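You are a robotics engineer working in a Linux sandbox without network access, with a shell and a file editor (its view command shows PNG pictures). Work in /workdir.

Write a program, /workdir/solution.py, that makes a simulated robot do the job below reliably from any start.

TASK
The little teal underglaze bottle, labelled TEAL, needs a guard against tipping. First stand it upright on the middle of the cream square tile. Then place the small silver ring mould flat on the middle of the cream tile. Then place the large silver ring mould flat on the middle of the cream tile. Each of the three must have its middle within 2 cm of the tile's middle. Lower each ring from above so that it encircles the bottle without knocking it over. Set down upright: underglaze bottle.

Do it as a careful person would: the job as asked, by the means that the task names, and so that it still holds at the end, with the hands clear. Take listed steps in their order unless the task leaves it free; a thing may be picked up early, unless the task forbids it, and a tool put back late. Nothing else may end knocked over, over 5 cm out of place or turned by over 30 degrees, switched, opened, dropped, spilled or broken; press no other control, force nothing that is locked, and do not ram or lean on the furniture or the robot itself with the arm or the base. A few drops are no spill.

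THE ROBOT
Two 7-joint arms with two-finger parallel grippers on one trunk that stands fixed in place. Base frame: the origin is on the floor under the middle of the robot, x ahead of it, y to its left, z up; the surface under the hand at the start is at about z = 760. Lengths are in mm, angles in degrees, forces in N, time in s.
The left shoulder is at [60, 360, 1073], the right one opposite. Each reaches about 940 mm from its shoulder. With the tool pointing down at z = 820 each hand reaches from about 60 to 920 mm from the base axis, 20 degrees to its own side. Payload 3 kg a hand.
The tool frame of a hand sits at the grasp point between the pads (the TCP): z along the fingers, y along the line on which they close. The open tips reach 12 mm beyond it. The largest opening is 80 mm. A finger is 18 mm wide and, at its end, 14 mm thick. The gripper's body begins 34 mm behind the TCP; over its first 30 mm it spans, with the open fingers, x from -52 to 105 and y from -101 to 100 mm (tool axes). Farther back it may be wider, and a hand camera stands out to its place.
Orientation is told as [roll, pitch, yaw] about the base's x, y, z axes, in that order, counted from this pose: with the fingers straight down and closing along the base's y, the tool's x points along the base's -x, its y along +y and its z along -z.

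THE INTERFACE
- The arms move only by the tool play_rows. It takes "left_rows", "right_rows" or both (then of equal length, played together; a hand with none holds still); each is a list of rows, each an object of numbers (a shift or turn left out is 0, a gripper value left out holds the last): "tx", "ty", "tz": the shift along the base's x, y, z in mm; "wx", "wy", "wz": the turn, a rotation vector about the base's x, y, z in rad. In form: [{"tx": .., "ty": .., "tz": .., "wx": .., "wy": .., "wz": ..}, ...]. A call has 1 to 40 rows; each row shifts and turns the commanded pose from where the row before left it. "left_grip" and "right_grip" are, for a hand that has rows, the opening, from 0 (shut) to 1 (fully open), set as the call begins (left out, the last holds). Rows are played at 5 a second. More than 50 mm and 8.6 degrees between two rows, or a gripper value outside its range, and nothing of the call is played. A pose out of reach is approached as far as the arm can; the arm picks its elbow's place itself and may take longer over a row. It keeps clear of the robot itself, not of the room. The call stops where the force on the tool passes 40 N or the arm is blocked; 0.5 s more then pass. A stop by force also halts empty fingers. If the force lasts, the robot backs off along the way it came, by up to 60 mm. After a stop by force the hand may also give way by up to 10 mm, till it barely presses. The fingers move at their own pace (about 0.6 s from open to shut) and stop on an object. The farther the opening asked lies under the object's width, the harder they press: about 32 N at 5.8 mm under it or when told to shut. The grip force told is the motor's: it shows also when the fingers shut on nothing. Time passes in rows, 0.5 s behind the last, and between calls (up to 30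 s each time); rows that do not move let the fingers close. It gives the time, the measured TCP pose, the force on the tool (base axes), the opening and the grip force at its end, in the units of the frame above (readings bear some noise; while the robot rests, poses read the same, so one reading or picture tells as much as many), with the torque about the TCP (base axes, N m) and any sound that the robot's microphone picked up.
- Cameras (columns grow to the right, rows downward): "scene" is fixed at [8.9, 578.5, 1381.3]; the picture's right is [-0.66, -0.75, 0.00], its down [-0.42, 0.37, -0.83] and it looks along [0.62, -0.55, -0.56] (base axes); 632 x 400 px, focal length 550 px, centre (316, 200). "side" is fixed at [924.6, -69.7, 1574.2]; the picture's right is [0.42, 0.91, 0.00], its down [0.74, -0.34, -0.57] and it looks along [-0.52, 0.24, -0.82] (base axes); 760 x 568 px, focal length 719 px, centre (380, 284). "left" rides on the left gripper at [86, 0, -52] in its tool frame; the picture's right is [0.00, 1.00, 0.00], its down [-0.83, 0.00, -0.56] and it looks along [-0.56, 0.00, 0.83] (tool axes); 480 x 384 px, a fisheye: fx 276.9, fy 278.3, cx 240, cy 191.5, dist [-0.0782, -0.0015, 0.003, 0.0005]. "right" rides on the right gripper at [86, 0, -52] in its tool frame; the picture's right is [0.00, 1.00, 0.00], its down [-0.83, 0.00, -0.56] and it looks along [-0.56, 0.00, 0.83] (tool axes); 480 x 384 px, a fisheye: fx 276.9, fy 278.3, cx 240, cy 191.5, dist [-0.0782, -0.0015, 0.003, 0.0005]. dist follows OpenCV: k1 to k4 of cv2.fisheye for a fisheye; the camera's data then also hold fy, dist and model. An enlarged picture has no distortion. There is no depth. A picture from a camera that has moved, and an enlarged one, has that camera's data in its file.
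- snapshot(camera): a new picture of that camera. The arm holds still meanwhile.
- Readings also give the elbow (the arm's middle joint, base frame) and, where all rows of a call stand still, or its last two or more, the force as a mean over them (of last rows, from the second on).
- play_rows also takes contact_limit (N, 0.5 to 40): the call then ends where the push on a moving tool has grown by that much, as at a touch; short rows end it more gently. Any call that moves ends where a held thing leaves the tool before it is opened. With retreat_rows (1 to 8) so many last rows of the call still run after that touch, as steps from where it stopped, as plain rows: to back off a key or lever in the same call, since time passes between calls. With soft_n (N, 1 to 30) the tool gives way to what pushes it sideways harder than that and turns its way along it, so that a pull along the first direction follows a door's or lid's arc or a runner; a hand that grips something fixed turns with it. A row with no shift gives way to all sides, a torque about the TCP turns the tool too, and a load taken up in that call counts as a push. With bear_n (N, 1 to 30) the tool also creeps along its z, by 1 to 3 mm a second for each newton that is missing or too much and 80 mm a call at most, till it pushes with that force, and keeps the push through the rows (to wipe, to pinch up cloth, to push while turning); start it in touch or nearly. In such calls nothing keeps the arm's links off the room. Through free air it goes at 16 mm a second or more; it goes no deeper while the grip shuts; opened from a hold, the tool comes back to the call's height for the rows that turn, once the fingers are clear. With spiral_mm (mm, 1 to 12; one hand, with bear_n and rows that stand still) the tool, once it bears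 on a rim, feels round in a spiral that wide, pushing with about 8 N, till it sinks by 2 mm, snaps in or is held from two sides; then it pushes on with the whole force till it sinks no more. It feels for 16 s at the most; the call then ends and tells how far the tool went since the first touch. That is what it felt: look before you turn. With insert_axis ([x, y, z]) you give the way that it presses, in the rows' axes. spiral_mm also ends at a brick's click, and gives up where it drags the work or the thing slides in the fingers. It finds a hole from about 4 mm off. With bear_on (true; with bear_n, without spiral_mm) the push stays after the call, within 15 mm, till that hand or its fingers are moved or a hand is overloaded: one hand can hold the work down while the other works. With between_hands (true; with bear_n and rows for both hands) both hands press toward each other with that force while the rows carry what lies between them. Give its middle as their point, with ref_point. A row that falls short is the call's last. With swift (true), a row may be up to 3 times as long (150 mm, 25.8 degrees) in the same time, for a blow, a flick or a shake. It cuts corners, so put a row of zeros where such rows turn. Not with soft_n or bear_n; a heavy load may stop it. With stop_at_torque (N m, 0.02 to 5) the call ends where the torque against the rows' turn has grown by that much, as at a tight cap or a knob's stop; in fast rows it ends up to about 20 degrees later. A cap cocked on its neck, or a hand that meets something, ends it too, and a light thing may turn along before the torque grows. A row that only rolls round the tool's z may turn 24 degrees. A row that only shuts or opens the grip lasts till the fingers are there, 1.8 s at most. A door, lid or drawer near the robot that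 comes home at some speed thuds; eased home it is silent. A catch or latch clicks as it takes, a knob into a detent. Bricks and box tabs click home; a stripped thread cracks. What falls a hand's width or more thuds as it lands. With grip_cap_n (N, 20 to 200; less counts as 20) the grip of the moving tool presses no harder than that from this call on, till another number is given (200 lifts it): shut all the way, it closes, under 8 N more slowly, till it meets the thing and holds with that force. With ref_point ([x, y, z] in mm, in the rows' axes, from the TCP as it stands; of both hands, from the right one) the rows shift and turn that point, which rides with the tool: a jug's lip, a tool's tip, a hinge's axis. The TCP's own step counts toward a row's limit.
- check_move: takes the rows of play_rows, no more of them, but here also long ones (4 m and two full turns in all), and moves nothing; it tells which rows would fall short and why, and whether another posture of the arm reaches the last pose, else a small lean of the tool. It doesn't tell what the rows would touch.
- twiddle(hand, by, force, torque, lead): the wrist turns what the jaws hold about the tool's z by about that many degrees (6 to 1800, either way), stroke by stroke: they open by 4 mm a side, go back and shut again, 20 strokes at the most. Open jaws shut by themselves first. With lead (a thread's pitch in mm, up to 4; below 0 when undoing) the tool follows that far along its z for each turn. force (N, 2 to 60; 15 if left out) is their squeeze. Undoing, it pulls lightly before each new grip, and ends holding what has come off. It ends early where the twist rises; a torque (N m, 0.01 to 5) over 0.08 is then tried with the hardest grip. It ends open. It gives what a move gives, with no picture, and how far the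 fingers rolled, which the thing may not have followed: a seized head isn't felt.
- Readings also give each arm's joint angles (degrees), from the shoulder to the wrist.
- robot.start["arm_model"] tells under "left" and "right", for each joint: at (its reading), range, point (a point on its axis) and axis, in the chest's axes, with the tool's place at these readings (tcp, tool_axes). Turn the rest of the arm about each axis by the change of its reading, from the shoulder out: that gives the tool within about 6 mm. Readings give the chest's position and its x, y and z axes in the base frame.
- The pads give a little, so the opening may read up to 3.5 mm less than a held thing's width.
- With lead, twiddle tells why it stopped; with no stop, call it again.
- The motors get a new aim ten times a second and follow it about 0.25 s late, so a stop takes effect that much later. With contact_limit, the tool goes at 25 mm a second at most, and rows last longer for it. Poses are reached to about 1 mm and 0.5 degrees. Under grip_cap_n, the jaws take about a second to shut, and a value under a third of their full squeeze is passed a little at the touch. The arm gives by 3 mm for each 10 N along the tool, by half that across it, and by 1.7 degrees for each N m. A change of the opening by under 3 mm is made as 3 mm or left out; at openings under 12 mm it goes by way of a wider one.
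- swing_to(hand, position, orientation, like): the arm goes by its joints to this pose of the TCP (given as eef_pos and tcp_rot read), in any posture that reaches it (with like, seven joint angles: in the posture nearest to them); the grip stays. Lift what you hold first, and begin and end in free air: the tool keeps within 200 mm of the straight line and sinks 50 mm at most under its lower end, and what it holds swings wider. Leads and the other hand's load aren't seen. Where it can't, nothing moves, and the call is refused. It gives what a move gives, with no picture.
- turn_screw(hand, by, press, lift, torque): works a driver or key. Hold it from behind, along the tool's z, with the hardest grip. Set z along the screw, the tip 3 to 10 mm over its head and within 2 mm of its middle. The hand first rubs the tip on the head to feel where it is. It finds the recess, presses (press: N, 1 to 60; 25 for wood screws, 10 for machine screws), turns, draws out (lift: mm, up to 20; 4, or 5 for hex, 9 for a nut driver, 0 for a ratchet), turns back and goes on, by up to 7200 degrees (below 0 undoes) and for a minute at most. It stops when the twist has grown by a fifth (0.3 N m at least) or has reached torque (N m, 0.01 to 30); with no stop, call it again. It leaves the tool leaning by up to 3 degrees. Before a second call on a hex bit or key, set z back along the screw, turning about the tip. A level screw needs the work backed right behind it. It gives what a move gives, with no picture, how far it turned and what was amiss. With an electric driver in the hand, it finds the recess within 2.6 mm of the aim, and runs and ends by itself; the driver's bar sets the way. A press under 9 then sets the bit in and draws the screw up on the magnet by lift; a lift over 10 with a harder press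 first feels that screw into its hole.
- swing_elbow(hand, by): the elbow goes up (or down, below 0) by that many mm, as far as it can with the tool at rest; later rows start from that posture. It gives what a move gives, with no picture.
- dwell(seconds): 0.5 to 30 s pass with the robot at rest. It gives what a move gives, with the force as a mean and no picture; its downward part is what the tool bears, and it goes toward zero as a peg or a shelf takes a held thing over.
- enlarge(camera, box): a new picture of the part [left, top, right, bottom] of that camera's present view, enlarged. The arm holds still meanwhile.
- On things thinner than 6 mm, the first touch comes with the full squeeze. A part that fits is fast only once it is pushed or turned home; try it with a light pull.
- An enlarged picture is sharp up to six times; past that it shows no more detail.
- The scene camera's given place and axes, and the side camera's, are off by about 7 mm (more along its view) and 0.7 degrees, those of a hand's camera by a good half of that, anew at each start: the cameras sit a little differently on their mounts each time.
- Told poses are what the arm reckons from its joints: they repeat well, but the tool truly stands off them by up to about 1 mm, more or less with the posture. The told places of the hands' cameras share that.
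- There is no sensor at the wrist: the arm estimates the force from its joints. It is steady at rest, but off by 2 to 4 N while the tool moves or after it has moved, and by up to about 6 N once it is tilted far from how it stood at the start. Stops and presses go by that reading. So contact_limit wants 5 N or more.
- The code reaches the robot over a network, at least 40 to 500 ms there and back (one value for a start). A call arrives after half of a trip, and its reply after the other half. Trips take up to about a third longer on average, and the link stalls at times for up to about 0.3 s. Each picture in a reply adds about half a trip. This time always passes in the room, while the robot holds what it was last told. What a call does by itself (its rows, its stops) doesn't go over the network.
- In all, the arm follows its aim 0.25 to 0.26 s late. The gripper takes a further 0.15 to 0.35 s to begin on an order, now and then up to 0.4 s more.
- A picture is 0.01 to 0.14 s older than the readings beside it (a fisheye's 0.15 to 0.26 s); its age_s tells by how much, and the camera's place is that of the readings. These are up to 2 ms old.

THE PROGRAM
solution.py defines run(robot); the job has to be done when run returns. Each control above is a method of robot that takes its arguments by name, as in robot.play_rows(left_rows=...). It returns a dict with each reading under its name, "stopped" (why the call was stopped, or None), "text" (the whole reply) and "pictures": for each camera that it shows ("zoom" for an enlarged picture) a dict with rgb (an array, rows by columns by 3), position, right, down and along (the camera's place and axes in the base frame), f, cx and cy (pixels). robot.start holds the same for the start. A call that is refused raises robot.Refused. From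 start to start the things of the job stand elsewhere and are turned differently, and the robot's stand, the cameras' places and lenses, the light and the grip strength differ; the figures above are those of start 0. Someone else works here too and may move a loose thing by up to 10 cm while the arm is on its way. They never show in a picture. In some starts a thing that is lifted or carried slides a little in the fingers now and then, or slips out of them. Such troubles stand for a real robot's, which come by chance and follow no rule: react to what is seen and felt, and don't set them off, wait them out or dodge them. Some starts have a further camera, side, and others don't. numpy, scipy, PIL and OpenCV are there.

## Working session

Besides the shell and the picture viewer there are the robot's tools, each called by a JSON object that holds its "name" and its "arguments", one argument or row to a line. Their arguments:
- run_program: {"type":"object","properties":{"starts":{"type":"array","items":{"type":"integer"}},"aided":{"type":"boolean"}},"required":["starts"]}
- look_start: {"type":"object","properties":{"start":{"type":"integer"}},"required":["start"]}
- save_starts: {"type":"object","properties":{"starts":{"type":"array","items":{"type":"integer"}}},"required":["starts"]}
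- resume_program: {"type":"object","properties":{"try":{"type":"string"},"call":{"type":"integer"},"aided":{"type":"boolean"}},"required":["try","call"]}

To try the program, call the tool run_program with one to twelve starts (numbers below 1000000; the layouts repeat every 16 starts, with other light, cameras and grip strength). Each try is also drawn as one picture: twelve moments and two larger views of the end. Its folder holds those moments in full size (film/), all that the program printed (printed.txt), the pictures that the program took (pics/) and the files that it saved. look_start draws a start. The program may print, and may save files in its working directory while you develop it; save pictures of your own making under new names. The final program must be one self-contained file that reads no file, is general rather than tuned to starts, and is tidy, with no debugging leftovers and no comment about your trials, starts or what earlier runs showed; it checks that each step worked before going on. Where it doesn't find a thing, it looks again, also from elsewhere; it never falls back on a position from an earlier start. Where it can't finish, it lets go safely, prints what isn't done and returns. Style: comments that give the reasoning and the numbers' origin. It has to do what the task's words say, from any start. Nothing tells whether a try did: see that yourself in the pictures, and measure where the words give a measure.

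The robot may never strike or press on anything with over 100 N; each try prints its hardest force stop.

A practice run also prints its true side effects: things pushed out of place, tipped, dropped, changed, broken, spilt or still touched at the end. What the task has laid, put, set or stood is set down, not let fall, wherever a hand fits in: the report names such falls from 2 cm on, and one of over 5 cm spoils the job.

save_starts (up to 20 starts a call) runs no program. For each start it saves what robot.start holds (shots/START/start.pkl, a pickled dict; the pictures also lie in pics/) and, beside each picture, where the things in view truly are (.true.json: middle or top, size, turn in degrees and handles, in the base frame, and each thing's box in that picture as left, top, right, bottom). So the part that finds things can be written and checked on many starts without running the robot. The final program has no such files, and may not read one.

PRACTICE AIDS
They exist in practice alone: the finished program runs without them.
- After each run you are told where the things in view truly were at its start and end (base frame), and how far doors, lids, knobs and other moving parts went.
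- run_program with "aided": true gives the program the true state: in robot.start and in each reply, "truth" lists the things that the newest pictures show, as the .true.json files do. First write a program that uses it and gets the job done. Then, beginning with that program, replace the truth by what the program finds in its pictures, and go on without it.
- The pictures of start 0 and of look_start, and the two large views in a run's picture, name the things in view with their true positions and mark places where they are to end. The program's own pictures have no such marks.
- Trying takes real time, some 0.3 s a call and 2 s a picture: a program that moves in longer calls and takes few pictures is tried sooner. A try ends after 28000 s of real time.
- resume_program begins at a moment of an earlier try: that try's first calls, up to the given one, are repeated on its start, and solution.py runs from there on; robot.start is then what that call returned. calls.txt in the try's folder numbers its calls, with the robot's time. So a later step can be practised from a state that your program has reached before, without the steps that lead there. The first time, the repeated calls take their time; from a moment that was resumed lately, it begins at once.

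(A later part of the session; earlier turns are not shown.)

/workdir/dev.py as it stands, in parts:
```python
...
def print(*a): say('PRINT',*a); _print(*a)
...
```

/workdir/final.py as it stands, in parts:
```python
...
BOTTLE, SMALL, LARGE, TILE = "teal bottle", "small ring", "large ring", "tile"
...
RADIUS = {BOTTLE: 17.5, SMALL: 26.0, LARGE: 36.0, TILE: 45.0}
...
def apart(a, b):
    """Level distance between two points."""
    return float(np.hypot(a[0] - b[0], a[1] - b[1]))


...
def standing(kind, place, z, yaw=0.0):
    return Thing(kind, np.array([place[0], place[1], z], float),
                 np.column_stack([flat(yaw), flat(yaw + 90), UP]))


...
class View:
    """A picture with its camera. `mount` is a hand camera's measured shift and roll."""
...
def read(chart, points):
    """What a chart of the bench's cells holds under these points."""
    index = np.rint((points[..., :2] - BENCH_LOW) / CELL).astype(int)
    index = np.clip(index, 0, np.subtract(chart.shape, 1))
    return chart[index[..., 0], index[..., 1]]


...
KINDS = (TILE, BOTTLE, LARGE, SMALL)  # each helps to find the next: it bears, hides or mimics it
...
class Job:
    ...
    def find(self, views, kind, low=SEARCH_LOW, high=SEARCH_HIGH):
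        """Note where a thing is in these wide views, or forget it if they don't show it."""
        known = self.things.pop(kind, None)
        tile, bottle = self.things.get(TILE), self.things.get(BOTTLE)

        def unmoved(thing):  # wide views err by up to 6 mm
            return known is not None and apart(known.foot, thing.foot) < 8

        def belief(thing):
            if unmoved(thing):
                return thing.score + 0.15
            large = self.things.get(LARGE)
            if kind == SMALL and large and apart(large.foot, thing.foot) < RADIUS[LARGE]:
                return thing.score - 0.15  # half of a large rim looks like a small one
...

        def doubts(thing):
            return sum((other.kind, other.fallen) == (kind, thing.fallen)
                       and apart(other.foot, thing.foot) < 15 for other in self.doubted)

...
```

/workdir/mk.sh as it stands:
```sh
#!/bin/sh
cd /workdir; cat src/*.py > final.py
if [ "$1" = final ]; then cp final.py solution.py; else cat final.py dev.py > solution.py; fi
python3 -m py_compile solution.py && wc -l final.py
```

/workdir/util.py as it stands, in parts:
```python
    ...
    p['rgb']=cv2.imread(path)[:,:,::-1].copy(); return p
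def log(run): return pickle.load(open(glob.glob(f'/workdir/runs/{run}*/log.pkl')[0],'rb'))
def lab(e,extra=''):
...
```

```bash
cd /workdir && python3 - <<'E'
p='src/40_job.py'; s=open(p).read()
old=s[s.index("        tile, bottle = self.things.get(TILE), self.things.get(BOTTLE)\n\n        def unmoved"):s.index("        def doubts(thing):")]
new='''        tile, bottle, large = (self.things.get(other) for other in (TILE, BOTTLE, LARGE))

        def mimicked(thing):  # in a wide view, half of a large rim looks like a small one
            return kind == SMALL and large and apart(large.foot, thing.foot) < RADIUS[LARGE]

        def unmoved(thing):  # wide views err by up to 6 mm, and by 10 more on the wrong rim
            return known and apart(known.foot, thing.foot) < (16 if mimicked(known) else 8)

        def belief(thing):
            return thing.score + (0.15 if unmoved(thing) else -0.15 if mimicked(thing) else 0)

'''
s=s.replace(old,new)
open(p,'w').write(s)
E
./mk.sh; cat > t27.py <<'E'
import pickle,sys,glob,importlib.util,numpy as np,copy
def load(p):
    sp=importlib.util.spec_from_file_location(p[:-3],p); m=importlib.util.module_from_spec(sp); sys.modules[p[:-3]]=m; sp.loader.exec_module(m); return m
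old,new=load('final_v3.py'),load('final.py')
for d in sys.argv[1:]:
    L=pickle.load(open(d+'/log.pkl','rb'))
    # the surveys that see all three things nested on the tile
    i=0
    while i<len(L):
        if L[i]['tag']!='survey': i+=1; continue
        grp=L[i:i+8]; i+=8; T=grp[-1]['truth']
        if len(T)<4 or any(np.hypot(*np.subtract(T[k]['centre'],T['tile']['centre'])[:2])>12 for k in T): continue
        out=[]
        for m in (old,new):
            j=m.Job.__new__(m.Job); j.first_bench=None; j.doubted=[]; j.measured=set(T)
            j.things={k:m.standing(k,T[k]['centre'],760 if k=='tile' else 769,T[k].get('yaw',T[k].get('turn',0))-4 if k=='tile' else 0) for k in T}
            views=[m.View(e['pic'],e['mount']) for e in grp]
            for k in m.KINDS[1:]: j.find(views,k)
            out.append(sorted(set(T)-j.measured))
        print(d,i,out,flush=True)
E
python3 t27.py runs/024_start8*
```

```text
1439 final.py
runs/024_start82 53 [[], []]
runs/024_start83 53 [[], []]
runs/024_start84 53 [[], []]
runs/024_start85 53 [[], []]
runs/024_start86 64 [[], []]
runs/024_start87 53 [[], []]
runs/024_start88 53 [['small ring'], []]
runs/024_start88 86 [['small ring'], []]
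runs/024_start89 75 [[], []]
```

```bash
cd /workdir && ./mk.sh final && cp final.py final_v4.py && md5sum solution.py && (python3 -m pyflakes solution.py 2>&1 | head) ; awk 'length>100' solution.py | head; grep -n -i -E "open\(|pickle|truth|trial|start [0-9]|earlier run|debug|import " solution.py; grep -n "print(" solution.py
```

```text
1439 final.py
bbcd62afaba62d115614fc63e15ab9f1  solution.py
python3.13: No module named pyflakes
15:from contextlib import suppress
16:from dataclasses import dataclass, replace
17:from functools import cached_property
19:import cv2
20:import numpy as np
21:from scipy import ndimage
22:from scipy.spatial.transform import Rotation
569:def footprint(thing, margin=0.0):
606:        self.clutter[footprint(thing, 14)] = 0
619:    charts = [footprint(thing) * (thing.rims[:, 2].max() - TABLE_Z) for thing in things]
1005:                patches.append(CELLS[footprint(tile, 20)])
1427:                print("Done: the bottle stands on the tile inside both rings.")
1432:            print(f"Looking again: {setback}.")
1439:    print("Not done: " + ", ".join(job.open_steps()) + ".")
```

{"name": "run_program", "arguments": {
  "starts": [116,117,118,119,120,121,122,123,124,125,126,127]
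}}

```text
start 116: the program ran to its end; ended at 386 s after 185 calls; force stops 0; side effects: none; picture: runs/025_start116/film.png
truly, at the start (base frame, mm): underglaze bottle middle [650.0, 120.0, 798.0], turned 180.0 degrees; bisque tile face top [656.0, 2.0, 769.0], turned -135.0 degrees; small ring mould middle [569.0, -238.0, 776.0], turned -110.0 degrees; bisque tile middle [656.0, 2.0, 764.0], turned -131.0 degrees; large ring mould middle [558.0, 200.0, 776.0], turned 70.0 degrees; bottle cap middle [650.0, 120.0, 829.0], turned 180.0 degrees; calliper wing nut middle [555.0, -370.0, 774.0], turned to 0.0 degrees (shut 0.0, open 180.0); calliper leg middle [629.0, -347.0, 766.0], turned to 0.0 degrees (shut 0.0, open 60.0); wooden callipers middle [643.0, -388.0, 769.0], turned 180.0 degrees; stirring stick middle [879.0, 270.0, 853.0], turned -177.0 degrees; glaze brush middle [871.0, 280.0, 854.0], turned -174.0 degrees; brush beaker middle [900.0, 280.0, 808.0], turned 180.0 degrees; glaze jar lid middle [880.0, 420.0, 844.0], turned -90.0 degrees; glaze jar middle [880.0, 420.0, 804.0], turned -90.0 degrees; banding wheel top middle [910.0, 60.0, 817.0], turned to 0.0 degrees (shut 0.0, open 360.0); wine glass middle [820.0, -460.0, 857.0], turned 180.0 degrees
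truly, at the end (base frame, mm): underglaze bottle middle [661.0, 0.0, 807.0], turned 178.0 degrees; bisque tile face top [656.0, 2.0, 769.0], turned -135.0 degrees; small ring mould middle [662.0, 1.0, 785.0], turned -85.0 degrees; bisque tile middle [656.0, 2.0, 764.0], turned -131.0 degrees; large ring mould middle [662.0, 1.0, 785.0], turned 57.0 degrees; calliper wing nut middle [555.0, -370.0, 774.0], turned to 0.0 degrees (shut 0.0, open 180.0); rubber stamp middle [610.0, -550.0, 795.0], turned -90.0 degrees; wooden callipers middle [643.0, -388.0, 769.0], turned 180.0 degrees; calliper leg middle [629.0, -347.0, 766.0], turned to 0.0 degrees (shut 0.0, open 60.0); wine glass middle [820.0, -460.0, 857.0], turned 180.0 degrees; ink pad lid middle [595.0, -680.0, 777.0], turned to -0.0 degrees (shut 0.0, open 150.0); ink pad middle [600.0, -680.0, 767.0], turned 180.0 degrees; glaze jar lid middle [880.0, 420.0, 844.0], turned -90.0 degrees; lid middle [950.0, -360.0, 1047.0], turned -100.0 degrees
truly, parts that move: calliper wing nut turns from 0 (shut) to 180 (open) degrees: 0 at the start, 0 to 0 on the way, 0 at the end; calliper leg turns from 0 (shut) to 60 (open) degrees: 0 at the start, 0 to 0 on the way, 0 at the end; banding wheel top turns from 0 (shut) to 360 (open) degrees: 0 at the start, 0 to 0 on the way, 0 at the end; ink pad lid turns from 0 (shut) to 150 (open) degrees: -0 at the start, -0 to -0 on the way, -0 at the end
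Looking again: the teal bottle slid too far in the fingers.
Done: the bottle stands on the tile inside both rings.

start 117: the program ran to its end; ended at 295 s after 150 calls; force stops 0; side effects: none; picture: runs/025_start117/film.png
truly, at the start (base frame, mm): underglaze bottle middle [650.0, 120.0, 798.0], turned 180.0 degrees; bisque tile face top [611.0, -146.0, 769.0], turned 54.0 degrees; small ring mould middle [776.0, -129.0, 776.0], turned 22.0 degrees; bisque tile middle [611.0, -146.0, 764.0], turned 58.0 degrees; large ring mould middle [765.0, 102.0, 776.0], turned -103.0 degrees; bottle cap middle [650.0, 120.0, 829.0], turned 180.0 degrees; calliper wing nut middle [555.0, -370.0, 774.0], turned to 0.0 degrees (shut 0.0, open 180.0); calliper leg middle [629.0, -347.0, 766.0], turned to 0.0 degrees (shut 0.0, open 60.0); wooden callipers middle [643.0, -388.0, 769.0], turned 180.0 degrees; rubber stamp middle [610.0, -550.0, 795.0], turned -90.0 degrees; stirring stick middle [879.0, 270.0, 853.0], turned -177.0 degrees; glaze brush middle [871.0, 280.0, 854.0], turned -174.0 degrees; wine glass middle [820.0, -460.0, 857.0], turned 180.0 degrees; brush beaker middle [900.0, 280.0, 808.0], turned 180.0 degrees; banding wheel top middle [910.0, 60.0, 817.0], turned to 0.0 degrees (shut 0.0, open 360.0); glaze jar lid middle [880.0, 420.0, 844.0], turned -90.0 degrees
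truly, at the end (base frame, mm): underglaze bottle middle [610.0, -147.0, 807.0], turned 160.0 degrees; bisque tile face top [611.0, -146.0, 769.0], turned 54.0 degrees; small ring mould middle [608.0, -147.0, 785.0], turned 25.0 degrees; bisque tile middle [611.0, -146.0, 764.0], turned 58.0 degrees; large ring mould middle [610.0, -147.0, 785.0], turned -126.0 degrees; calliper wing nut middle [555.0, -370.0, 774.0], turned to 0.0 degrees (shut 0.0, open 180.0); rubber stamp middle [610.0, -550.0, 795.0], turned -90.0 degrees; wooden callipers middle [643.0, -388.0, 769.0], turned 180.0 degrees; calliper leg middle [629.0, -347.0, 766.0], turned to 0.0 degrees (shut 0.0, open 60.0); wine glass middle [820.0, -460.0, 857.0], turned 180.0 degrees; bottle cap middle [610.0, -147.0, 838.0], turned 160.0 degrees; ink pad lid middle [595.0, -680.0, 777.0], turned to -0.0 degrees (shut 0.0, open 150.0); ink pad middle [600.0, -680.0, 767.0], turned 180.0 degrees; glaze jar lid middle [880.0, 420.0, 844.0], turned -90.0 degrees; lid middle [950.0, -360.0, 1047.0], turned -100.0 degrees
truly, parts that move: calliper wing nut turns from 0 (shut) to 180 (open) degrees: 0 at the start, 0 to 0 on the way, 0 at the end; calliper leg turns from 0 (shut) to 60 (open) degrees: 0 at the start, 0 to 0 on the way, 0 at the end; banding wheel top turns from 0 (shut) to 360 (open) degrees: 0 at the start, 0 to 0 on the way, 0 at the end; ink pad lid turns from 0 (shut) to 150 (open) degrees: -0 at the start, -0 to -0 on the way, -0 at the end
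Done: the bottle stands on the tile inside both rings.

start 118: the program ran to its end; ended at 288 s after 150 calls; force stops 0; side effects: none; picture: runs/025_start118/film.png
truly, at the start (base frame, mm): underglaze bottle middle [650.0, 20.0, 798.0], turned 180.0 degrees; bisque tile face top [646.0, -116.0, 769.0], turned -51.0 degrees; small ring mould middle [556.0, -389.0, 776.0], turned 57.0 degrees; bisque tile middle [646.0, -116.0, 764.0], turned -47.0 degrees; large ring mould middle [564.0, 108.0, 776.0], turned -27.0 degrees; bottle cap middle [650.0, 20.0, 829.0], turned 180.0 degrees; calliper wing nut middle [555.0, -470.0, 774.0], turned to 0.0 degrees (shut 0.0, open 180.0); calliper leg middle [629.0, -447.0, 766.0], turned to 0.0 degrees (shut 0.0, open 60.0); wooden callipers middle [643.0, -488.0, 769.0], turned -180.0 degrees; stirring stick middle [879.0, 170.0, 853.0], turned -177.0 degrees; glaze brush middle [871.0, 180.0, 854.0], turned -174.0 degrees; wine glass middle [820.0, -560.0, 857.0], turned -180.0 degrees; brush beaker middle [900.0, 180.0, 808.0], turned -180.0 degrees; rubber stamp middle [610.0, -650.0, 795.0], turned -90.0 degrees; glaze jar lid middle [880.0, 320.0, 844.0], turned -90.0 degrees; lid middle [950.0, -460.0, 1047.0], turned -100.0 degrees
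truly, at the end (base frame, mm): underglaze bottle middle [647.0, -116.0, 807.0], turned 171.0 degrees; bisque tile face top [646.0, -116.0, 769.0], turned -52.0 degrees; small ring mould middle [647.0, -115.0, 785.0], turned 83.0 degrees; bisque tile middle [646.0, -116.0, 764.0], turned -48.0 degrees; large ring mould middle [646.0, -114.0, 785.0], turned -47.0 degrees; calliper wing nut middle [555.0, -470.0, 774.0], turned to 0.0 degrees (shut 0.0, open 180.0); calliper leg middle [629.0, -447.0, 766.0], turned to 0.0 degrees (shut 0.0, open 60.0); wooden callipers middle [643.0, -488.0, 769.0], turned -180.0 degrees; rubber stamp middle [610.0, -650.0, 795.0], turned -90.0 degrees; wine glass middle [820.0, -560.0, 857.0], turned -180.0 degrees; bottle cap middle [647.0, -116.0, 838.0], turned 171.0 degrees; lid middle [950.0, -460.0, 1047.0], turned -100.0 degrees; glaze jar lid middle [880.0, 320.0, 844.0], turned -90.0 degrees
truly, parts that move: calliper wing nut turns from 0 (shut) to 180 (open) degrees: 0 at the start, 0 to 0 on the way, 0 at the end; calliper leg turns from 0 (shut) to 60 (open) degrees: 0 at the start, 0 to 0 on the way, 0 at the end; banding wheel top turns from 0 (shut) to 360 (open) degrees: 0 at the start, 0 to 0 on the way, 0 at the end; ink pad lid turns from 0 (shut) to 150 (open) degrees: -0 at the start, -0 to -0 on the way, -0 at the end
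Done: the bottle stands on the tile inside both rings.

start 119: the program ran to its end; ended at 431 s after 181 calls; force stops 0; side effects: none; picture: runs/025_start119/film.png
truly, at the start (base frame, mm): underglaze bottle middle [650.0, 20.0, 798.0], turned 180.0 degrees; bisque tile face top [579.0, -256.0, 769.0], turned -13.0 degrees; small ring mould middle [795.0, -178.0, 776.0], turned -130.0 degrees; bisque tile middle [579.0, -256.0, 764.0], turned -9.0 degrees; large ring mould middle [747.0, 104.0, 776.0], turned -91.0 degrees; bottle cap middle [650.0, 20.0, 829.0], turned 180.0 degrees; calliper leg middle [629.0, -447.0, 766.0], turned to 0.0 degrees (shut 0.0, open 60.0); calliper wing nut middle [555.0, -470.0, 774.0], turned to 0.0 degrees (shut 0.0, open 180.0); wooden callipers middle [643.0, -488.0, 769.0], turned 180.0 degrees; lid middle [950.0, -460.0, 1047.0], turned -100.0 degrees; wine glass middle [820.0, -560.0, 857.0], turned 180.0 degrees; stirring stick middle [879.0, 170.0, 853.0], turned -177.0 degrees; glaze brush middle [871.0, 180.0, 854.0], turned -174.0 degrees; unfired clay bowl middle [920.0, -250.0, 787.0], turned 180.0 degrees; white wine bottle middle [950.0, -460.0, 908.0], turned -100.0 degrees
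truly, at the end (base frame, mm): underglaze bottle middle [578.0, -256.0, 807.0], turned 164.0 degrees; bisque tile face top [579.0, -256.0, 769.0], turned -13.0 degrees; small ring mould middle [578.0, -256.0, 785.0], turned -114.0 degrees; bisque tile middle [579.0, -256.0, 764.0], turned -9.0 degrees; large ring mould middle [578.0, -256.0, 785.0], turned -120.0 degrees; bottle cap middle [578.0, -256.0, 838.0], turned 164.0 degrees; calliper wing nut middle [555.0, -470.0, 774.0], turned to 0.0 degrees (shut 0.0, open 180.0); calliper leg middle [629.0, -447.0, 766.0], turned to 0.0 degrees (shut 0.0, open 60.0); wooden callipers middle [643.0, -488.0, 769.0], turned 180.0 degrees; rubber stamp middle [610.0, -650.0, 795.0], turned -90.0 degrees; wine glass middle [820.0, -560.0, 857.0], turned 180.0 degrees; lid middle [950.0, -460.0, 1047.0], turned -100.0 degrees; glaze jar lid middle [880.0, 320.0, 844.0], turned -90.0 degrees
truly, parts that move: calliper leg turns from 0 (shut) to 60 (open) degrees: 0 at the start, 0 to 0 on the way, 0 at the end; calliper wing nut turns from 0 (shut) to 180 (open) degrees: 0 at the start, 0 to 0 on the way, 0 at the end; banding wheel top turns from 0 (shut) to 360 (open) degrees: 0 at the start, 0 to 0 on the way, 0 at the end
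Looking again: the right arm stopped: stopped in row 18 (right hand): the held thing left the tool; the commanded pose is now the measured one.
Done: the bottle stands on the tile inside both rings.

start 120: the program ran to its end; ended at 308 s after 151 calls; force stops 0; side effects: none; picture: runs/025_start120/film.png
truly, at the start (base frame, mm): underglaze bottle middle [650.0, 70.0, 798.0], turned 180.0 degrees; bisque tile face top [572.0, -257.0, 769.0], turned -71.0 degrees; small ring mould middle [555.0, -103.0, 776.0], turned -101.0 degrees; bisque tile middle [572.0, -257.0, 764.0], turned -67.0 degrees; large ring mould middle [553.0, 129.0, 776.0], turned 155.0 degrees; bottle cap middle [650.0, 70.0, 829.0], turned 180.0 degrees; calliper wing nut middle [555.0, -420.0, 774.0], turned to 0.0 degrees (shut 0.0, open 180.0); calliper leg middle [629.0, -397.0, 766.0], turned to 0.0 degrees (shut 0.0, open 60.0); wooden callipers middle [643.0, -438.0, 769.0], turned 180.0 degrees; wine glass middle [820.0, -510.0, 857.0], turned 180.0 degrees; rubber stamp middle [610.0, -600.0, 795.0], turned -90.0 degrees; stirring stick middle [879.0, 220.0, 853.0], turned -177.0 degrees; glaze brush middle [871.0, 230.0, 854.0], turned -174.0 degrees; lid middle [950.0, -410.0, 1047.0], turned -100.0 degrees; brush beaker middle [900.0, 230.0, 808.0], turned 180.0 degrees; glaze jar lid middle [880.0, 370.0, 844.0], turned -90.0 degrees
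truly, at the end (base frame, mm): underglaze bottle middle [570.0, -257.0, 807.0], turned 136.0 degrees; bisque tile face top [572.0, -257.0, 769.0], turned -71.0 degrees; small ring mould middle [570.0, -257.0, 785.0], turned -116.0 degrees; bisque tile middle [572.0, -257.0, 764.0], turned -67.0 degrees; large ring mould middle [570.0, -258.0, 785.0], turned 121.0 degrees; bottle cap middle [570.0, -257.0, 838.0], turned 136.0 degrees; calliper wing nut middle [555.0, -420.0, 774.0], turned to 0.0 degrees (shut 0.0, open 180.0); calliper leg middle [629.0, -397.0, 766.0], turned to 0.0 degrees (shut 0.0, open 60.0); wooden callipers middle [643.0, -438.0, 769.0], turned 180.0 degrees; rubber stamp middle [610.0, -600.0, 795.0], turned -90.0 degrees; wine glass middle [820.0, -510.0, 857.0], turned 180.0 degrees; lid middle [950.0, -410.0, 1047.0], turned -100.0 degrees; glaze jar lid middle [880.0, 370.0, 844.0], turned -90.0 degrees; ink pad lid middle [595.0, -730.0, 777.0], turned to -0.0 degrees (shut 0.0, open 150.0); ink pad middle [600.0, -730.0, 767.0], turned 180.0 degrees
truly, parts that move: calliper wing nut turns from 0 (shut) to 180 (open) degrees: 0 at the start, 0 to 0 on the way, 0 at the end; calliper leg turns from 0 (shut) to 60 (open) degrees: 0 at the start, 0 to 0 on the way, 0 at the end; ink pad lid turns from 0 (shut) to 150 (open) degrees: -0 at the start, -0 to -0 on the way, -0 at the end; banding wheel top turns from 0 (shut) to 360 (open) degrees: 0 at the start, 0 to 0 on the way, 0 at the end
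Done: the bottle stands on the tile inside both rings.

start 121: the program ran to its end; ended at 301 s after 157 calls; force stops 0; side effects: none; picture: runs/025_start121/film.png
truly, at the start (base frame, mm): underglaze bottle middle [700.0, 120.0, 798.0], turned 180.0 degrees; bisque tile face top [687.0, -72.0, 769.0], turned 178.0 degrees; small ring mould middle [809.0, -171.0, 776.0], turned -178.0 degrees; bisque tile middle [687.0, -72.0, 764.0], turned -178.0 degrees; large ring mould middle [666.0, 202.0, 776.0], turned 131.0 degrees; bottle cap middle [700.0, 120.0, 829.0], turned 180.0 degrees; calliper wing nut middle [605.0, -370.0, 774.0], turned to 0.0 degrees (shut 0.0, open 180.0); stirring stick middle [929.0, 270.0, 853.0], turned -177.0 degrees; calliper leg middle [679.0, -347.0, 766.0], turned to 0.0 degrees (shut 0.0, open 60.0); glaze brush middle [921.0, 280.0, 854.0], turned -174.0 degrees; glaze jar lid middle [930.0, 420.0, 844.0], turned -90.0 degrees; wooden callipers middle [693.0, -388.0, 769.0], turned 180.0 degrees; brush beaker middle [950.0, 280.0, 808.0], turned 180.0 degrees; glaze jar middle [930.0, 420.0, 804.0], turned -90.0 degrees
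truly, at the end (base frame, mm): underglaze bottle middle [687.0, -73.0, 807.0], turned 121.0 degrees; bisque tile face top [687.0, -72.0, 769.0], turned 178.0 degrees; small ring mould middle [688.0, -73.0, 785.0], turned -172.0 degrees; bisque tile middle [687.0, -72.0, 764.0], turned -178.0 degrees; large ring mould middle [688.0, -73.0, 785.0], turned 111.0 degrees; calliper wing nut middle [605.0, -370.0, 774.0], turned to 0.0 degrees (shut 0.0, open 180.0); rubber stamp middle [660.0, -550.0, 795.0], turned -90.0 degrees; wooden callipers middle [693.0, -388.0, 769.0], turned 180.0 degrees; calliper leg middle [679.0, -347.0, 766.0], turned to 0.0 degrees (shut 0.0, open 60.0); wine glass middle [870.0, -460.0, 857.0], turned 180.0 degrees; ink pad lid middle [645.0, -680.0, 777.0], turned to -0.0 degrees (shut 0.0, open 150.0); ink pad middle [650.0, -680.0, 767.0], turned 180.0 degrees
truly, parts that move: calliper wing nut turns from 0 (shut) to 180 (open) degrees: 0 at the start, 0 to 0 on the way, 0 at the end; calliper leg turns from 0 (shut) to 60 (open) degrees: 0 at the start, 0 to 0 on the way, 0 at the end; ink pad lid turns from 0 (shut) to 150 (open) degrees: -0 at the start, -0 to -0 on the way, -0 at the end; banding wheel top turns from 0 (shut) to 360 (open) degrees: 0 at the start, 0 to 0 on the way, 0 at the end
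Done: the bottle stands on the tile inside both rings.

start 122: the program ran to its end; ended at 348 s after 150 calls; force stops 0; side effects: none; picture: runs/025_start122/film.png
truly, at the start (base frame, mm): underglaze bottle middle [700.0, 70.0, 798.0], turned 180.0 degrees; bisque tile face top [712.0, -93.0, 769.0], turned -112.0 degrees; small ring mould middle [699.0, -337.0, 776.0], turned -128.0 degrees; bisque tile middle [712.0, -93.0, 764.0], turned -108.0 degrees; large ring mould middle [625.0, 377.0, 776.0], turned -38.0 degrees; bottle cap middle [700.0, 70.0, 829.0], turned 180.0 degrees; calliper wing nut middle [605.0, -420.0, 774.0], turned to 0.0 degrees (shut 0.0, open 180.0); calliper leg middle [679.0, -397.0, 766.0], turned to 0.0 degrees (shut 0.0, open 60.0); wooden callipers middle [693.0, -438.0, 769.0], turned 180.0 degrees
truly, at the end (base frame, mm): underglaze bottle middle [711.0, -92.0, 807.0], turned 169.0 degrees; bisque tile face top [712.0, -93.0, 769.0], turned -112.0 degrees; small ring mould middle [711.0, -91.0, 785.0], turned -63.0 degrees; bisque tile middle [712.0, -93.0, 764.0], turned -108.0 degrees; large ring mould middle [711.0, -92.0, 785.0], turned -74.0 degrees; calliper wing nut middle [605.0, -420.0, 774.0], turned to 0.0 degrees (shut 0.0, open 180.0); calliper leg middle [679.0, -397.0, 766.0], turned to 0.0 degrees (shut 0.0, open 60.0); wooden callipers middle [693.0, -438.0, 769.0], turned 180.0 degrees; rubber stamp middle [660.0, -600.0, 795.0], turned -90.0 degrees; wine glass middle [870.0, -510.0, 857.0], turned 180.0 degrees; ink pad lid middle [645.0, -730.0, 777.0], turned to -0.0 degrees (shut 0.0, open 150.0)
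truly, parts that move: calliper wing nut turns from 0 (shut) to 180 (open) degrees: 0 at the start, 0 to 0 on the way, 0 at the end; calliper leg turns from 0 (shut) to 60 (open) degrees: 0 at the start, 0 to 0 on the way, 0 at the end; ink pad lid turns from 0 (shut) to 150 (open) degrees: -0 at the start, -0 to -0 on the way, -0 at the end; banding wheel top turns from 0 (shut) to 360 (open) degrees: 0 at the start, 0 to 0 on the way, 0 at the end
Done: the bottle stands on the tile inside both rings.

start 123: the program ran to its end; ended at 356 s after 184 calls; force stops 0; side effects: none; picture: runs/025_start123/film.png
truly, at the start (base frame, mm): underglaze bottle middle [600.0, 70.0, 798.0], turned 180.0 degrees; bisque tile face top [506.0, -151.0, 769.0], turned -7.0 degrees; small ring mould middle [706.0, -185.0, 776.0], turned -163.0 degrees; bisque tile middle [506.0, -151.0, 764.0], turned -3.0 degrees; large ring mould middle [715.0, 41.0, 776.0], turned -129.0 degrees; bottle cap middle [600.0, 70.0, 829.0], turned 180.0 degrees; calliper leg middle [579.0, -397.0, 766.0], turned to 0.0 degrees (shut 0.0, open 60.0); calliper wing nut middle [505.0, -420.0, 774.0], turned to 0.0 degrees (shut 0.0, open 180.0); wooden callipers middle [593.0, -438.0, 769.0], turned 180.0 degrees; wine glass middle [770.0, -510.0, 857.0], turned 180.0 degrees; stirring stick middle [829.0, 220.0, 853.0], turned -177.0 degrees; rubber stamp middle [560.0, -600.0, 795.0], turned -90.0 degrees; glaze brush middle [821.0, 230.0, 854.0], turned -174.0 degrees; white wine bottle middle [900.0, -410.0, 908.0], turned -100.0 degrees; banding wheel top middle [860.0, 10.0, 817.0], turned to 0.0 degrees (shut 0.0, open 360.0); brush beaker middle [850.0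, 230.0, 808.0], turned 180.0 degrees
truly, at the end (base frame, mm): underglaze bottle middle [506.0, -153.0, 807.0], turned 157.0 degrees; bisque tile face top [506.0, -151.0, 769.0], turned -7.0 degrees; small ring mould middle [507.0, -153.0, 785.0], turned -150.0 degrees; bisque tile middle [506.0, -151.0, 764.0], turned -3.0 degrees; large ring mould middle [505.0, -153.0, 785.0], turned -147.0 degrees; calliper wing nut middle [505.0, -420.0, 774.0], turned to 0.0 degrees (shut 0.0, open 180.0); calliper leg middle [579.0, -397.0, 766.0], turned to 0.0 degrees (shut 0.0, open 60.0); wooden callipers middle [593.0, -438.0, 769.0], turned 180.0 degrees; wine glass middle [770.0, -510.0, 857.0], turned 180.0 degrees; rubber stamp middle [560.0, -600.0, 795.0], turned -90.0 degrees; bottle cap middle [506.0, -153.0, 838.0], turned 157.0 degrees; lid middle [900.0, -410.0, 1047.0], turned -100.0 degrees; glaze jar lid middle [830.0, 370.0, 844.0], turned -90.0 degrees; glaze jar middle [830.0, 370.0, 804.0], turned -90.0 degrees; ink pad lid middle [545.0, -730.0, 777.0], turned to -0.0 degrees (shut 0.0, open 150.0); ink pad middle [550.0, -730.0, 767.0], turned 180.0 degrees
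truly, parts that move: calliper leg turns from 0 (shut) to 60 (open) degrees: 0 at the start, 0 to 0 on the way, 0 at the end; calliper wing nut turns from 0 (shut) to 180 (open) degrees: 0 at the start, 0 to 0 on the way, 0 at the end; banding wheel top turns from 0 (shut) to 360 (open) degrees: 0 at the start, 0 to 0 on the way, 0 at the end; ink pad lid turns from 0 (shut) to 150 (open) degrees: -0 at the start, -0 to -0 on the way, -0 at the end
Looking again: the small ring slid too far in the fingers.
Done: the bottle stands on the tile inside both rings.

start 124: the program ran to its end; ended at 363 s after 184 calls; force stops 0; side effects: none; picture: runs/025_start124/film.png
truly, at the start (base frame, mm): underglaze bottle middle [650.0, 20.0, 798.0], turned 180.0 degrees; bisque tile face top [773.0, -194.0, 769.0], turned -12.0 degrees; small ring mould middle [706.0, -326.0, 776.0], turned -63.0 degrees; bisque tile middle [773.0, -194.0, 764.0], turned -8.0 degrees; large ring mould middle [604.0, 319.0, 776.0], turned -114.0 degrees; bottle cap middle [650.0, 20.0, 829.0], turned 180.0 degrees; calliper wing nut middle [555.0, -470.0, 774.0], turned to 0.0 degrees (shut 0.0, open 180.0); calliper leg middle [629.0, -447.0, 766.0], turned to 0.0 degrees (shut 0.0, open 60.0); stirring stick middle [879.0, 170.0, 853.0], turned -177.0 degrees; glaze brush middle [871.0, 180.0, 854.0], turned -174.0 degrees; wooden callipers middle [643.0, -488.0, 769.0], turned 180.0 degrees; brush beaker middle [900.0, 180.0, 808.0], turned 180.0 degrees; glaze jar lid middle [880.0, 320.0, 844.0], turned -90.0 degrees
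truly, at the end (base frame, mm): underglaze bottle middle [773.0, -193.0, 807.0], turned 161.0 degrees; bisque tile face top [773.0, -194.0, 769.0], turned -12.0 degrees; small ring mould middle [773.0, -192.0, 785.0], turned -53.0 degrees; bisque tile middle [773.0, -194.0, 764.0], turned -8.0 degrees; large ring mould middle [773.0, -191.0, 785.0], turned -159.0 degrees; calliper wing nut middle [555.0, -470.0, 774.0], turned to 0.0 degrees (shut 0.0, open 180.0); calliper leg middle [629.0, -447.0, 766.0], turned to 0.0 degrees (shut 0.0, open 60.0); wooden callipers middle [643.0, -488.0, 769.0], turned 180.0 degrees; rubber stamp middle [610.0, -650.0, 795.0], turned -90.0 degrees; wine glass middle [820.0, -560.0, 857.0], turned 180.0 degrees; bottle cap middle [773.0, -193.0, 838.0], turned 161.0 degrees; lid middle [950.0, -460.0, 1047.0], turned -100.0 degrees; glaze jar lid middle [880.0, 320.0, 844.0], turned -90.0 degrees
truly, parts that move: calliper wing nut turns from 0 (shut) to 180 (open) degrees: 0 at the start, 0 to 0 on the way, 0 at the end; calliper leg turns from 0 (shut) to 60 (open) degrees: 0 at the start, 0 to 0 on the way, 0 at the end; banding wheel top turns from 0 (shut) to 360 (open) degrees: 0 at the start, 0 to 0 on the way, 0 at the end
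Done: the bottle stands on the tile inside both rings.

start 125: the program ran to its end; ended at 324 s after 149 calls; force stops 0; side effects: none; picture: runs/025_start125/film.png
truly, at the start (base frame, mm): underglaze bottle middle [650.0, 20.0, 798.0], turned 180.0 degrees; bisque tile face top [575.0, -154.0, 769.0], turned 117.0 degrees; small ring mould middle [745.0, -168.0, 776.0], turned 101.0 degrees; bisque tile middle [575.0, -154.0, 764.0], turned 121.0 degrees; large ring mould middle [771.0, 84.0, 776.0], turned -94.0 degrees; bottle cap middle [650.0, 20.0, 829.0], turned 180.0 degrees; calliper wing nut middle [555.0, -470.0, 774.0], turned to 0.0 degrees (shut 0.0, open 180.0); calliper leg middle [629.0, -447.0, 766.0], turned to 0.0 degrees (shut 0.0, open 60.0); wooden callipers middle [643.0, -488.0, 769.0], turned -180.0 degrees; stirring stick middle [879.0, 170.0, 853.0], turned -177.0 degrees; glaze brush middle [871.0, 180.0, 854.0], turned -174.0 degrees; wine glass middle [820.0, -560.0, 857.0], turned -180.0 degrees; glaze jar lid middle [880.0, 320.0, 844.0], turned -90.0 degrees; rubber stamp middle [610.0, -650.0, 795.0], turned -90.0 degrees; brush beaker middle [900.0, 180.0, 808.0], turned -180.0 degrees; lid middle [950.0, -460.0, 1047.0], turned -100.0 degrees
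truly, at the end (base frame, mm): underglaze bottle middle [574.0, -154.0, 807.0], turned 165.0 degrees; bisque tile face top [575.0, -154.0, 769.0], turned 117.0 degrees; small ring mould middle [575.0, -154.0, 785.0], turned 113.0 degrees; bisque tile middle [575.0, -154.0, 764.0], turned 121.0 degrees; large ring mould middle [574.0, -153.0, 785.0], turned -118.0 degrees; calliper wing nut middle [555.0, -470.0, 774.0], turned to 0.0 degrees (shut 0.0, open 180.0); calliper leg middle [629.0, -447.0, 766.0], turned to 0.0 degrees (shut 0.0, open 60.0); wooden callipers middle [643.0, -488.0, 769.0], turned -180.0 degrees; bottle cap middle [574.0, -154.0, 838.0], turned 165.0 degrees; rubber stamp middle [610.0, -650.0, 795.0], turned -90.0 degrees; wine glass middle [820.0, -560.0, 857.0], turned -180.0 degrees; lid middle [950.0, -460.0, 1047.0], turned -100.0 degrees; glaze jar lid middle [880.0, 320.0, 844.0], turned -90.0 degrees
truly, parts that move: calliper wing nut turns from 0 (shut) to 180 (open) degrees: 0 at the start, 0 to 0 on the way, 0 at the end; calliper leg turns from 0 (shut) to 60 (open) degrees: 0 at the start, 0 to 0 on the way, 0 at the end; banding wheel top turns from 0 (shut) to 360 (open) degrees: 0 at the start, 0 to 0 on the way, 0 at the end
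Done: the bottle stands on the tile inside both rings.

start 126: the program ran to its end; ended at 478 s after 224 calls; force stops 0; side effects: bisque tile was pushed out of place; picture: runs/025_start126/film.png
truly, at the start (base frame, mm): underglaze bottle middle [700.0, 70.0, 798.0], turned 180.0 degrees; bisque tile face top [725.0, -173.0, 769.0], turned -6.0 degrees; small ring mould middle [601.0, -227.0, 776.0], turned 180.0 degrees; bisque tile middle [725.0, -173.0, 764.0], turned -2.0 degrees; large ring mould middle [835.0, 149.0, 776.0], turned 30.0 degrees; bottle cap middle [700.0, 70.0, 829.0], turned 180.0 degrees; calliper wing nut middle [605.0, -420.0, 774.0], turned to 0.0 degrees (shut 0.0, open 180.0); calliper leg middle [679.0, -397.0, 766.0], turned to 0.0 degrees (shut 0.0, open 60.0); stirring stick middle [929.0, 220.0, 853.0], turned -177.0 degrees; glaze brush middle [921.0, 230.0, 854.0], turned -174.0 degrees; wooden callipers middle [693.0, -438.0, 769.0], turned 180.0 degrees; glaze jar lid middle [930.0, 370.0, 844.0], turned -90.0 degrees; brush beaker middle [950.0, 230.0, 808.0], turned 180.0 degrees; glaze jar middle [930.0, 370.0, 804.0], turned -90.0 degrees; wine glass middle [870.0, -510.0, 857.0], turned 180.0 degrees; lid middle [1000.0, -410.0, 1047.0], turned -100.0 degrees
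truly, at the end (base frame, mm): underglaze bottle middle [729.0, -224.0, 807.0], turned 164.0 degrees; bisque tile face top [728.0, -224.0, 769.0], turned -5.0 degrees; small ring mould middle [731.0, -224.0, 785.0], turned 174.0 degrees; bisque tile middle [728.0, -224.0, 764.0], turned -1.0 degrees; large ring mould middle [732.0, -225.0, 785.0], turned -4.0 degrees; calliper wing nut middle [605.0, -420.0, 774.0], turned to 0.0 degrees (shut 0.0, open 180.0); calliper leg middle [679.0, -397.0, 766.0], turned to 0.0 degrees (shut 0.0, open 60.0); wooden callipers middle [693.0, -438.0, 769.0], turned 180.0 degrees; rubber stamp middle [660.0, -600.0, 795.0], turned -90.0 degrees; bottle cap middle [729.0, -224.0, 838.0], turned 164.0 degrees; wine glass middle [870.0, -510.0, 857.0], turned 180.0 degrees; ink pad lid middle [645.0, -730.0, 777.0], turned to -0.0 degrees (shut 0.0, open 150.0)
truly, parts that move: calliper wing nut turns from 0 (shut) to 180 (open) degrees: 0 at the start, 0 to 0 on the way, 0 at the end; calliper leg turns from 0 (shut) to 60 (open) degrees: 0 at the start, 0 to 0 on the way, 0 at the end; ink pad lid turns from 0 (shut) to 150 (open) degrees: -0 at the start, -0 to -0 on the way, -0 at the end; banding wheel top turns from 0 (shut) to 360 (open) degrees: 0 at the start, 0 to 0 on the way, 0 at the end
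Done: the bottle stands on the tile inside both rings.

start 127: the program ran to its end; ended at 282 s after 149 calls; force stops 0; side effects: none; picture: runs/025_start127/film.png
truly, at the start (base frame, mm): underglaze bottle middle [650.0, 20.0, 798.0], turned 180.0 degrees; bisque tile face top [561.0, -192.0, 769.0], turned -25.0 degrees; small ring mould middle [600.0, -398.0, 776.0], turned 11.0 degrees; bisque tile middle [561.0, -192.0, 764.0], turned -21.0 degrees; large ring mould middle [707.0, -100.0, 776.0], turned -73.0 degrees; bottle cap middle [650.0, 20.0, 829.0], turned 180.0 degrees; stirring stick middle [879.0, 170.0, 853.0], turned -177.0 degrees; glaze brush middle [871.0, 180.0, 854.0], turned -174.0 degrees; calliper wing nut middle [555.0, -470.0, 774.0], turned to 0.0 degrees (shut 0.0, open 180.0); brush beaker middle [900.0, 180.0, 808.0], turned -180.0 degrees; glaze jar lid middle [880.0, 320.0, 844.0], turned -90.0 degrees; calliper leg middle [629.0, -447.0, 766.0], turned to 0.0 degrees (shut 0.0, open 60.0); wooden callipers middle [643.0, -488.0, 769.0], turned -180.0 degrees; glaze jar middle [880.0, 320.0, 804.0], turned -90.0 degrees; banding wheel top middle [910.0, -40.0, 817.0], turned to 0.0 degrees (shut 0.0, open 360.0); banding wheel middle [910.0, -40.0, 781.0], turned 180.0 degrees
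truly, at the end (base frame, mm): underglaze bottle middle [560.0, -191.0, 807.0], turned 162.0 degrees; bisque tile face top [561.0, -192.0, 769.0], turned -25.0 degrees; small ring mould middle [560.0, -191.0, 785.0], turned 63.0 degrees; bisque tile middle [561.0, -192.0, 764.0], turned -21.0 degrees; large ring mould middle [559.0, -190.0, 785.0], turned -46.0 degrees; calliper wing nut middle [555.0, -470.0, 774.0], turned to 0.0 degrees (shut 0.0, open 180.0); calliper leg middle [629.0, -447.0, 766.0], turned to 0.0 degrees (shut 0.0, open 60.0); bottle cap middle [560.0, -191.0, 838.0], turned 162.0 degrees; wooden callipers middle [643.0, -488.0, 769.0], turned -180.0 degrees; rubber stamp middle [610.0, -650.0, 795.0], turned -90.0 degrees; wine glass middle [820.0, -560.0, 857.0], turned -180.0 degrees; lid middle [950.0, -460.0, 1047.0], turned -100.0 degrees; glaze jar lid middle [880.0, 320.0, 844.0], turned -90.0 degrees
truly, parts that move: calliper wing nut turns from 0 (shut) to 180 (open) degrees: 0 at the start, 0 to 0 on the way, 0 at the end; calliper leg turns from 0 (shut) to 60 (open) degrees: 0 at the start, 0 to 0 on the way, 0 at the end; banding wheel top turns from 0 (shut) to 360 (open) degrees: 0 at the start, 0 to 0 on the way, 0 at the end; ink pad lid turns from 0 (shut) to 150 (open) degrees: -0 at the start, -0 to -0 on the way, -0 at the end
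Done: the bottle stands on the tile inside both rings.
```

View /workdir/runs/025_start126/film.png

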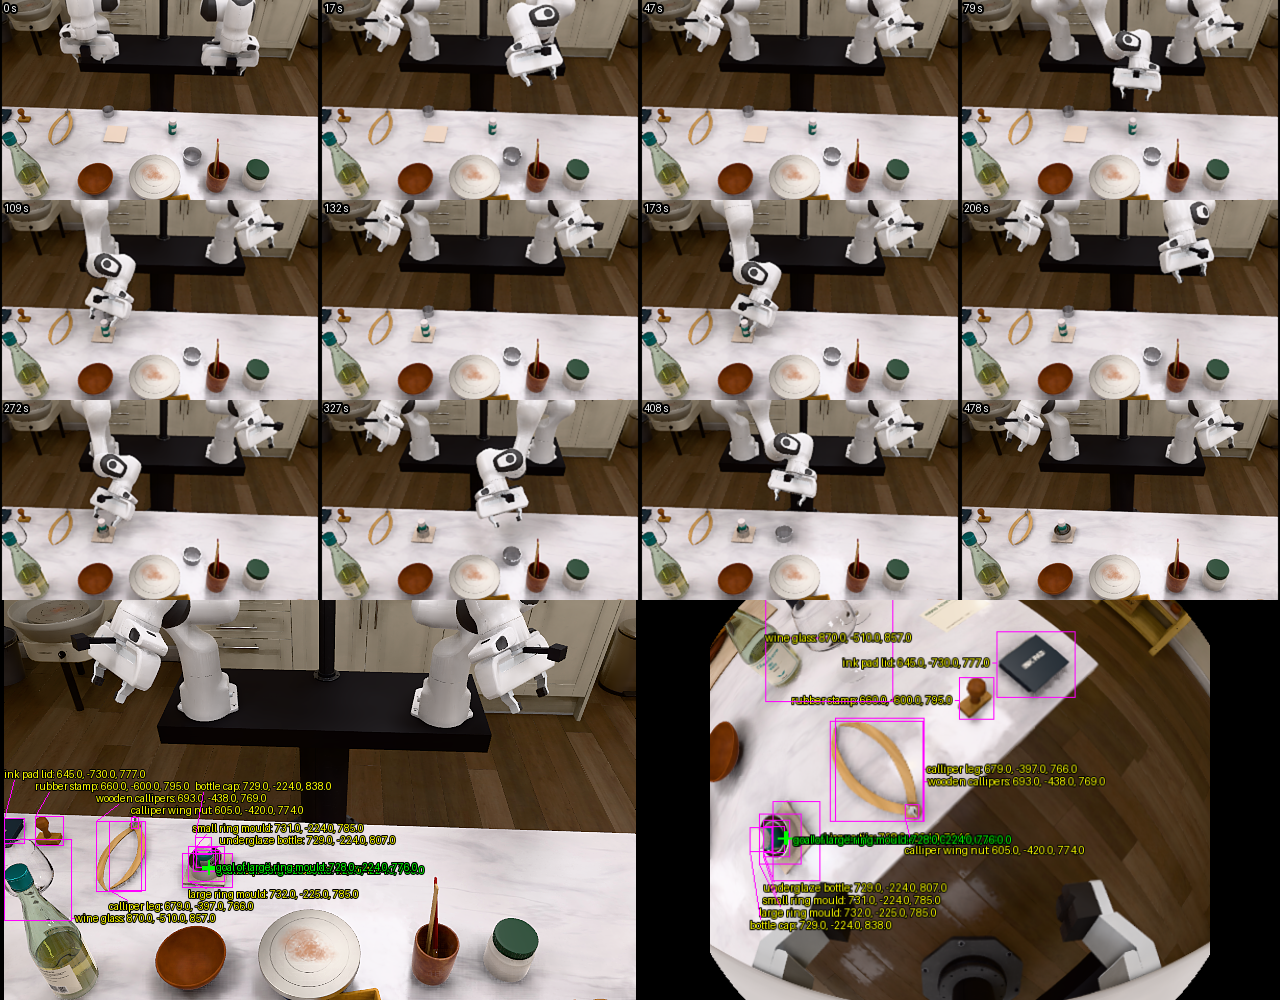

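```bash
cd /workdir/runs/025_start126 && ls; ls pics | grep png | tr '\n' ' '; sed -n '36,80p' calls.txt | tr '\n' ';'
```

```text
calls.txt
film
film.png
pics
printed.txt
solution.py
000_left.png 000_right.png 000_scene.png 000_side.png 010_zoom.png 013_zoom.png 015_zoom.png 019_zoom.png 021_zoom.png 023_zoom.png 027_left.png 030_left.png 032_left.png 035_left.png 037_right.png 040_right.png 042_right.png 045_right.png 048_zoom.png 050_zoom.png 056_zoom.png 059_zoom.png 061_zoom.png 072_zoom.png 077_left.png 080_left.png 082_left.png 085_left.png 087_right.png 090_right.png 092_right.png 095_right.png 098_zoom.png 100_zoom.png 106_zoom.png 108_zoom.png 118_zoom.png 123_left.png 125_left.png 128_left.png 130_left.png 132_right.png 134_right.png 137_right.png 139_right.png 142_zoom.png 144_zoom.png 149_zoom.png 152_zoom.png 162_zoom.png 166_left.png 168_left.png 171_left.png 173_left.png 175_right.png 177_right.png 179_right.png 182_right.png 185_zoom.png 187_zoom.png 192_zoom.png 206_left.png 208_left.png 210_left.png 212_left.png 214_right.png 217_right.png 219_right.png 221_right.png 224_zoom.png 226_zoom.png 231_zoom.png 233_zoom.png 242_zoom.png 246_left.png 248_left.png 251_left.png 253_left.png 255_right.png 257_right.png 259_right.png 261_right.png 36 62.3 s snapshot;37 78.6 s play_rows;38 78.9 s enlarge;39 81.8 s play_rows;40 82.0 s enlarge;41 83.4 s play_rows;42 86.0 s play_rows;43 87.8 s play_rows;44 89.2 s play_rows;45 89.4 s enlarge;46 96.0 s play_rows;47 96.3 s enlarge;48 99.5 s play_rows;49 99.7 s enlarge;50 101.0 s play_rows;51 103.4 s play_rows;52 104.9 s play_rows;53 106.3 s play_rows;54 107.5 s play_rows;55 108.9 s play_rows;56 111.2 s play_rows;57 112.8 s play_rows;58 113.1 s enlarge;59 114.5 s play_rows;60 117.8 s play_rows;61 121.2 s play_rows;62 121.5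 s snapshot;63 124.6 s play_rows;64 124.8 s snapshot;65 129.1 s play_rows;66 129.5 s snapshot;67 132.3 s play_rows;68 132.6 s snapshot;69 136.1 s play_rows;70 136.4 s snapshot;71 139.5 s play_rows;72 139.8 s snapshot;73 144.2 s play_rows;74 144.5 s snapshot;75 147.4 s play_rows;76 147.7 s snapshot;77 163.2 s play_rows;78 163.5 s enlarge;79 166.2 s play_rows;80 166.5 s enlarge;
```

```bash
cd /workdir && python3 - <<'E'
from PIL import Image
P='runs/025_start126/pics/'
ims=[Image.open(P+n+'_zoom.png').convert('RGB').resize((400,400)) for n in ('050','056','059','061','072','098')]
W=Image.new('RGB',(1200,800))
for i,im in enumerate(ims): W.paste(im,(i%3*400,i//3*400))
W.save('viz/s126.png')
E
```

```text
(no output)
```

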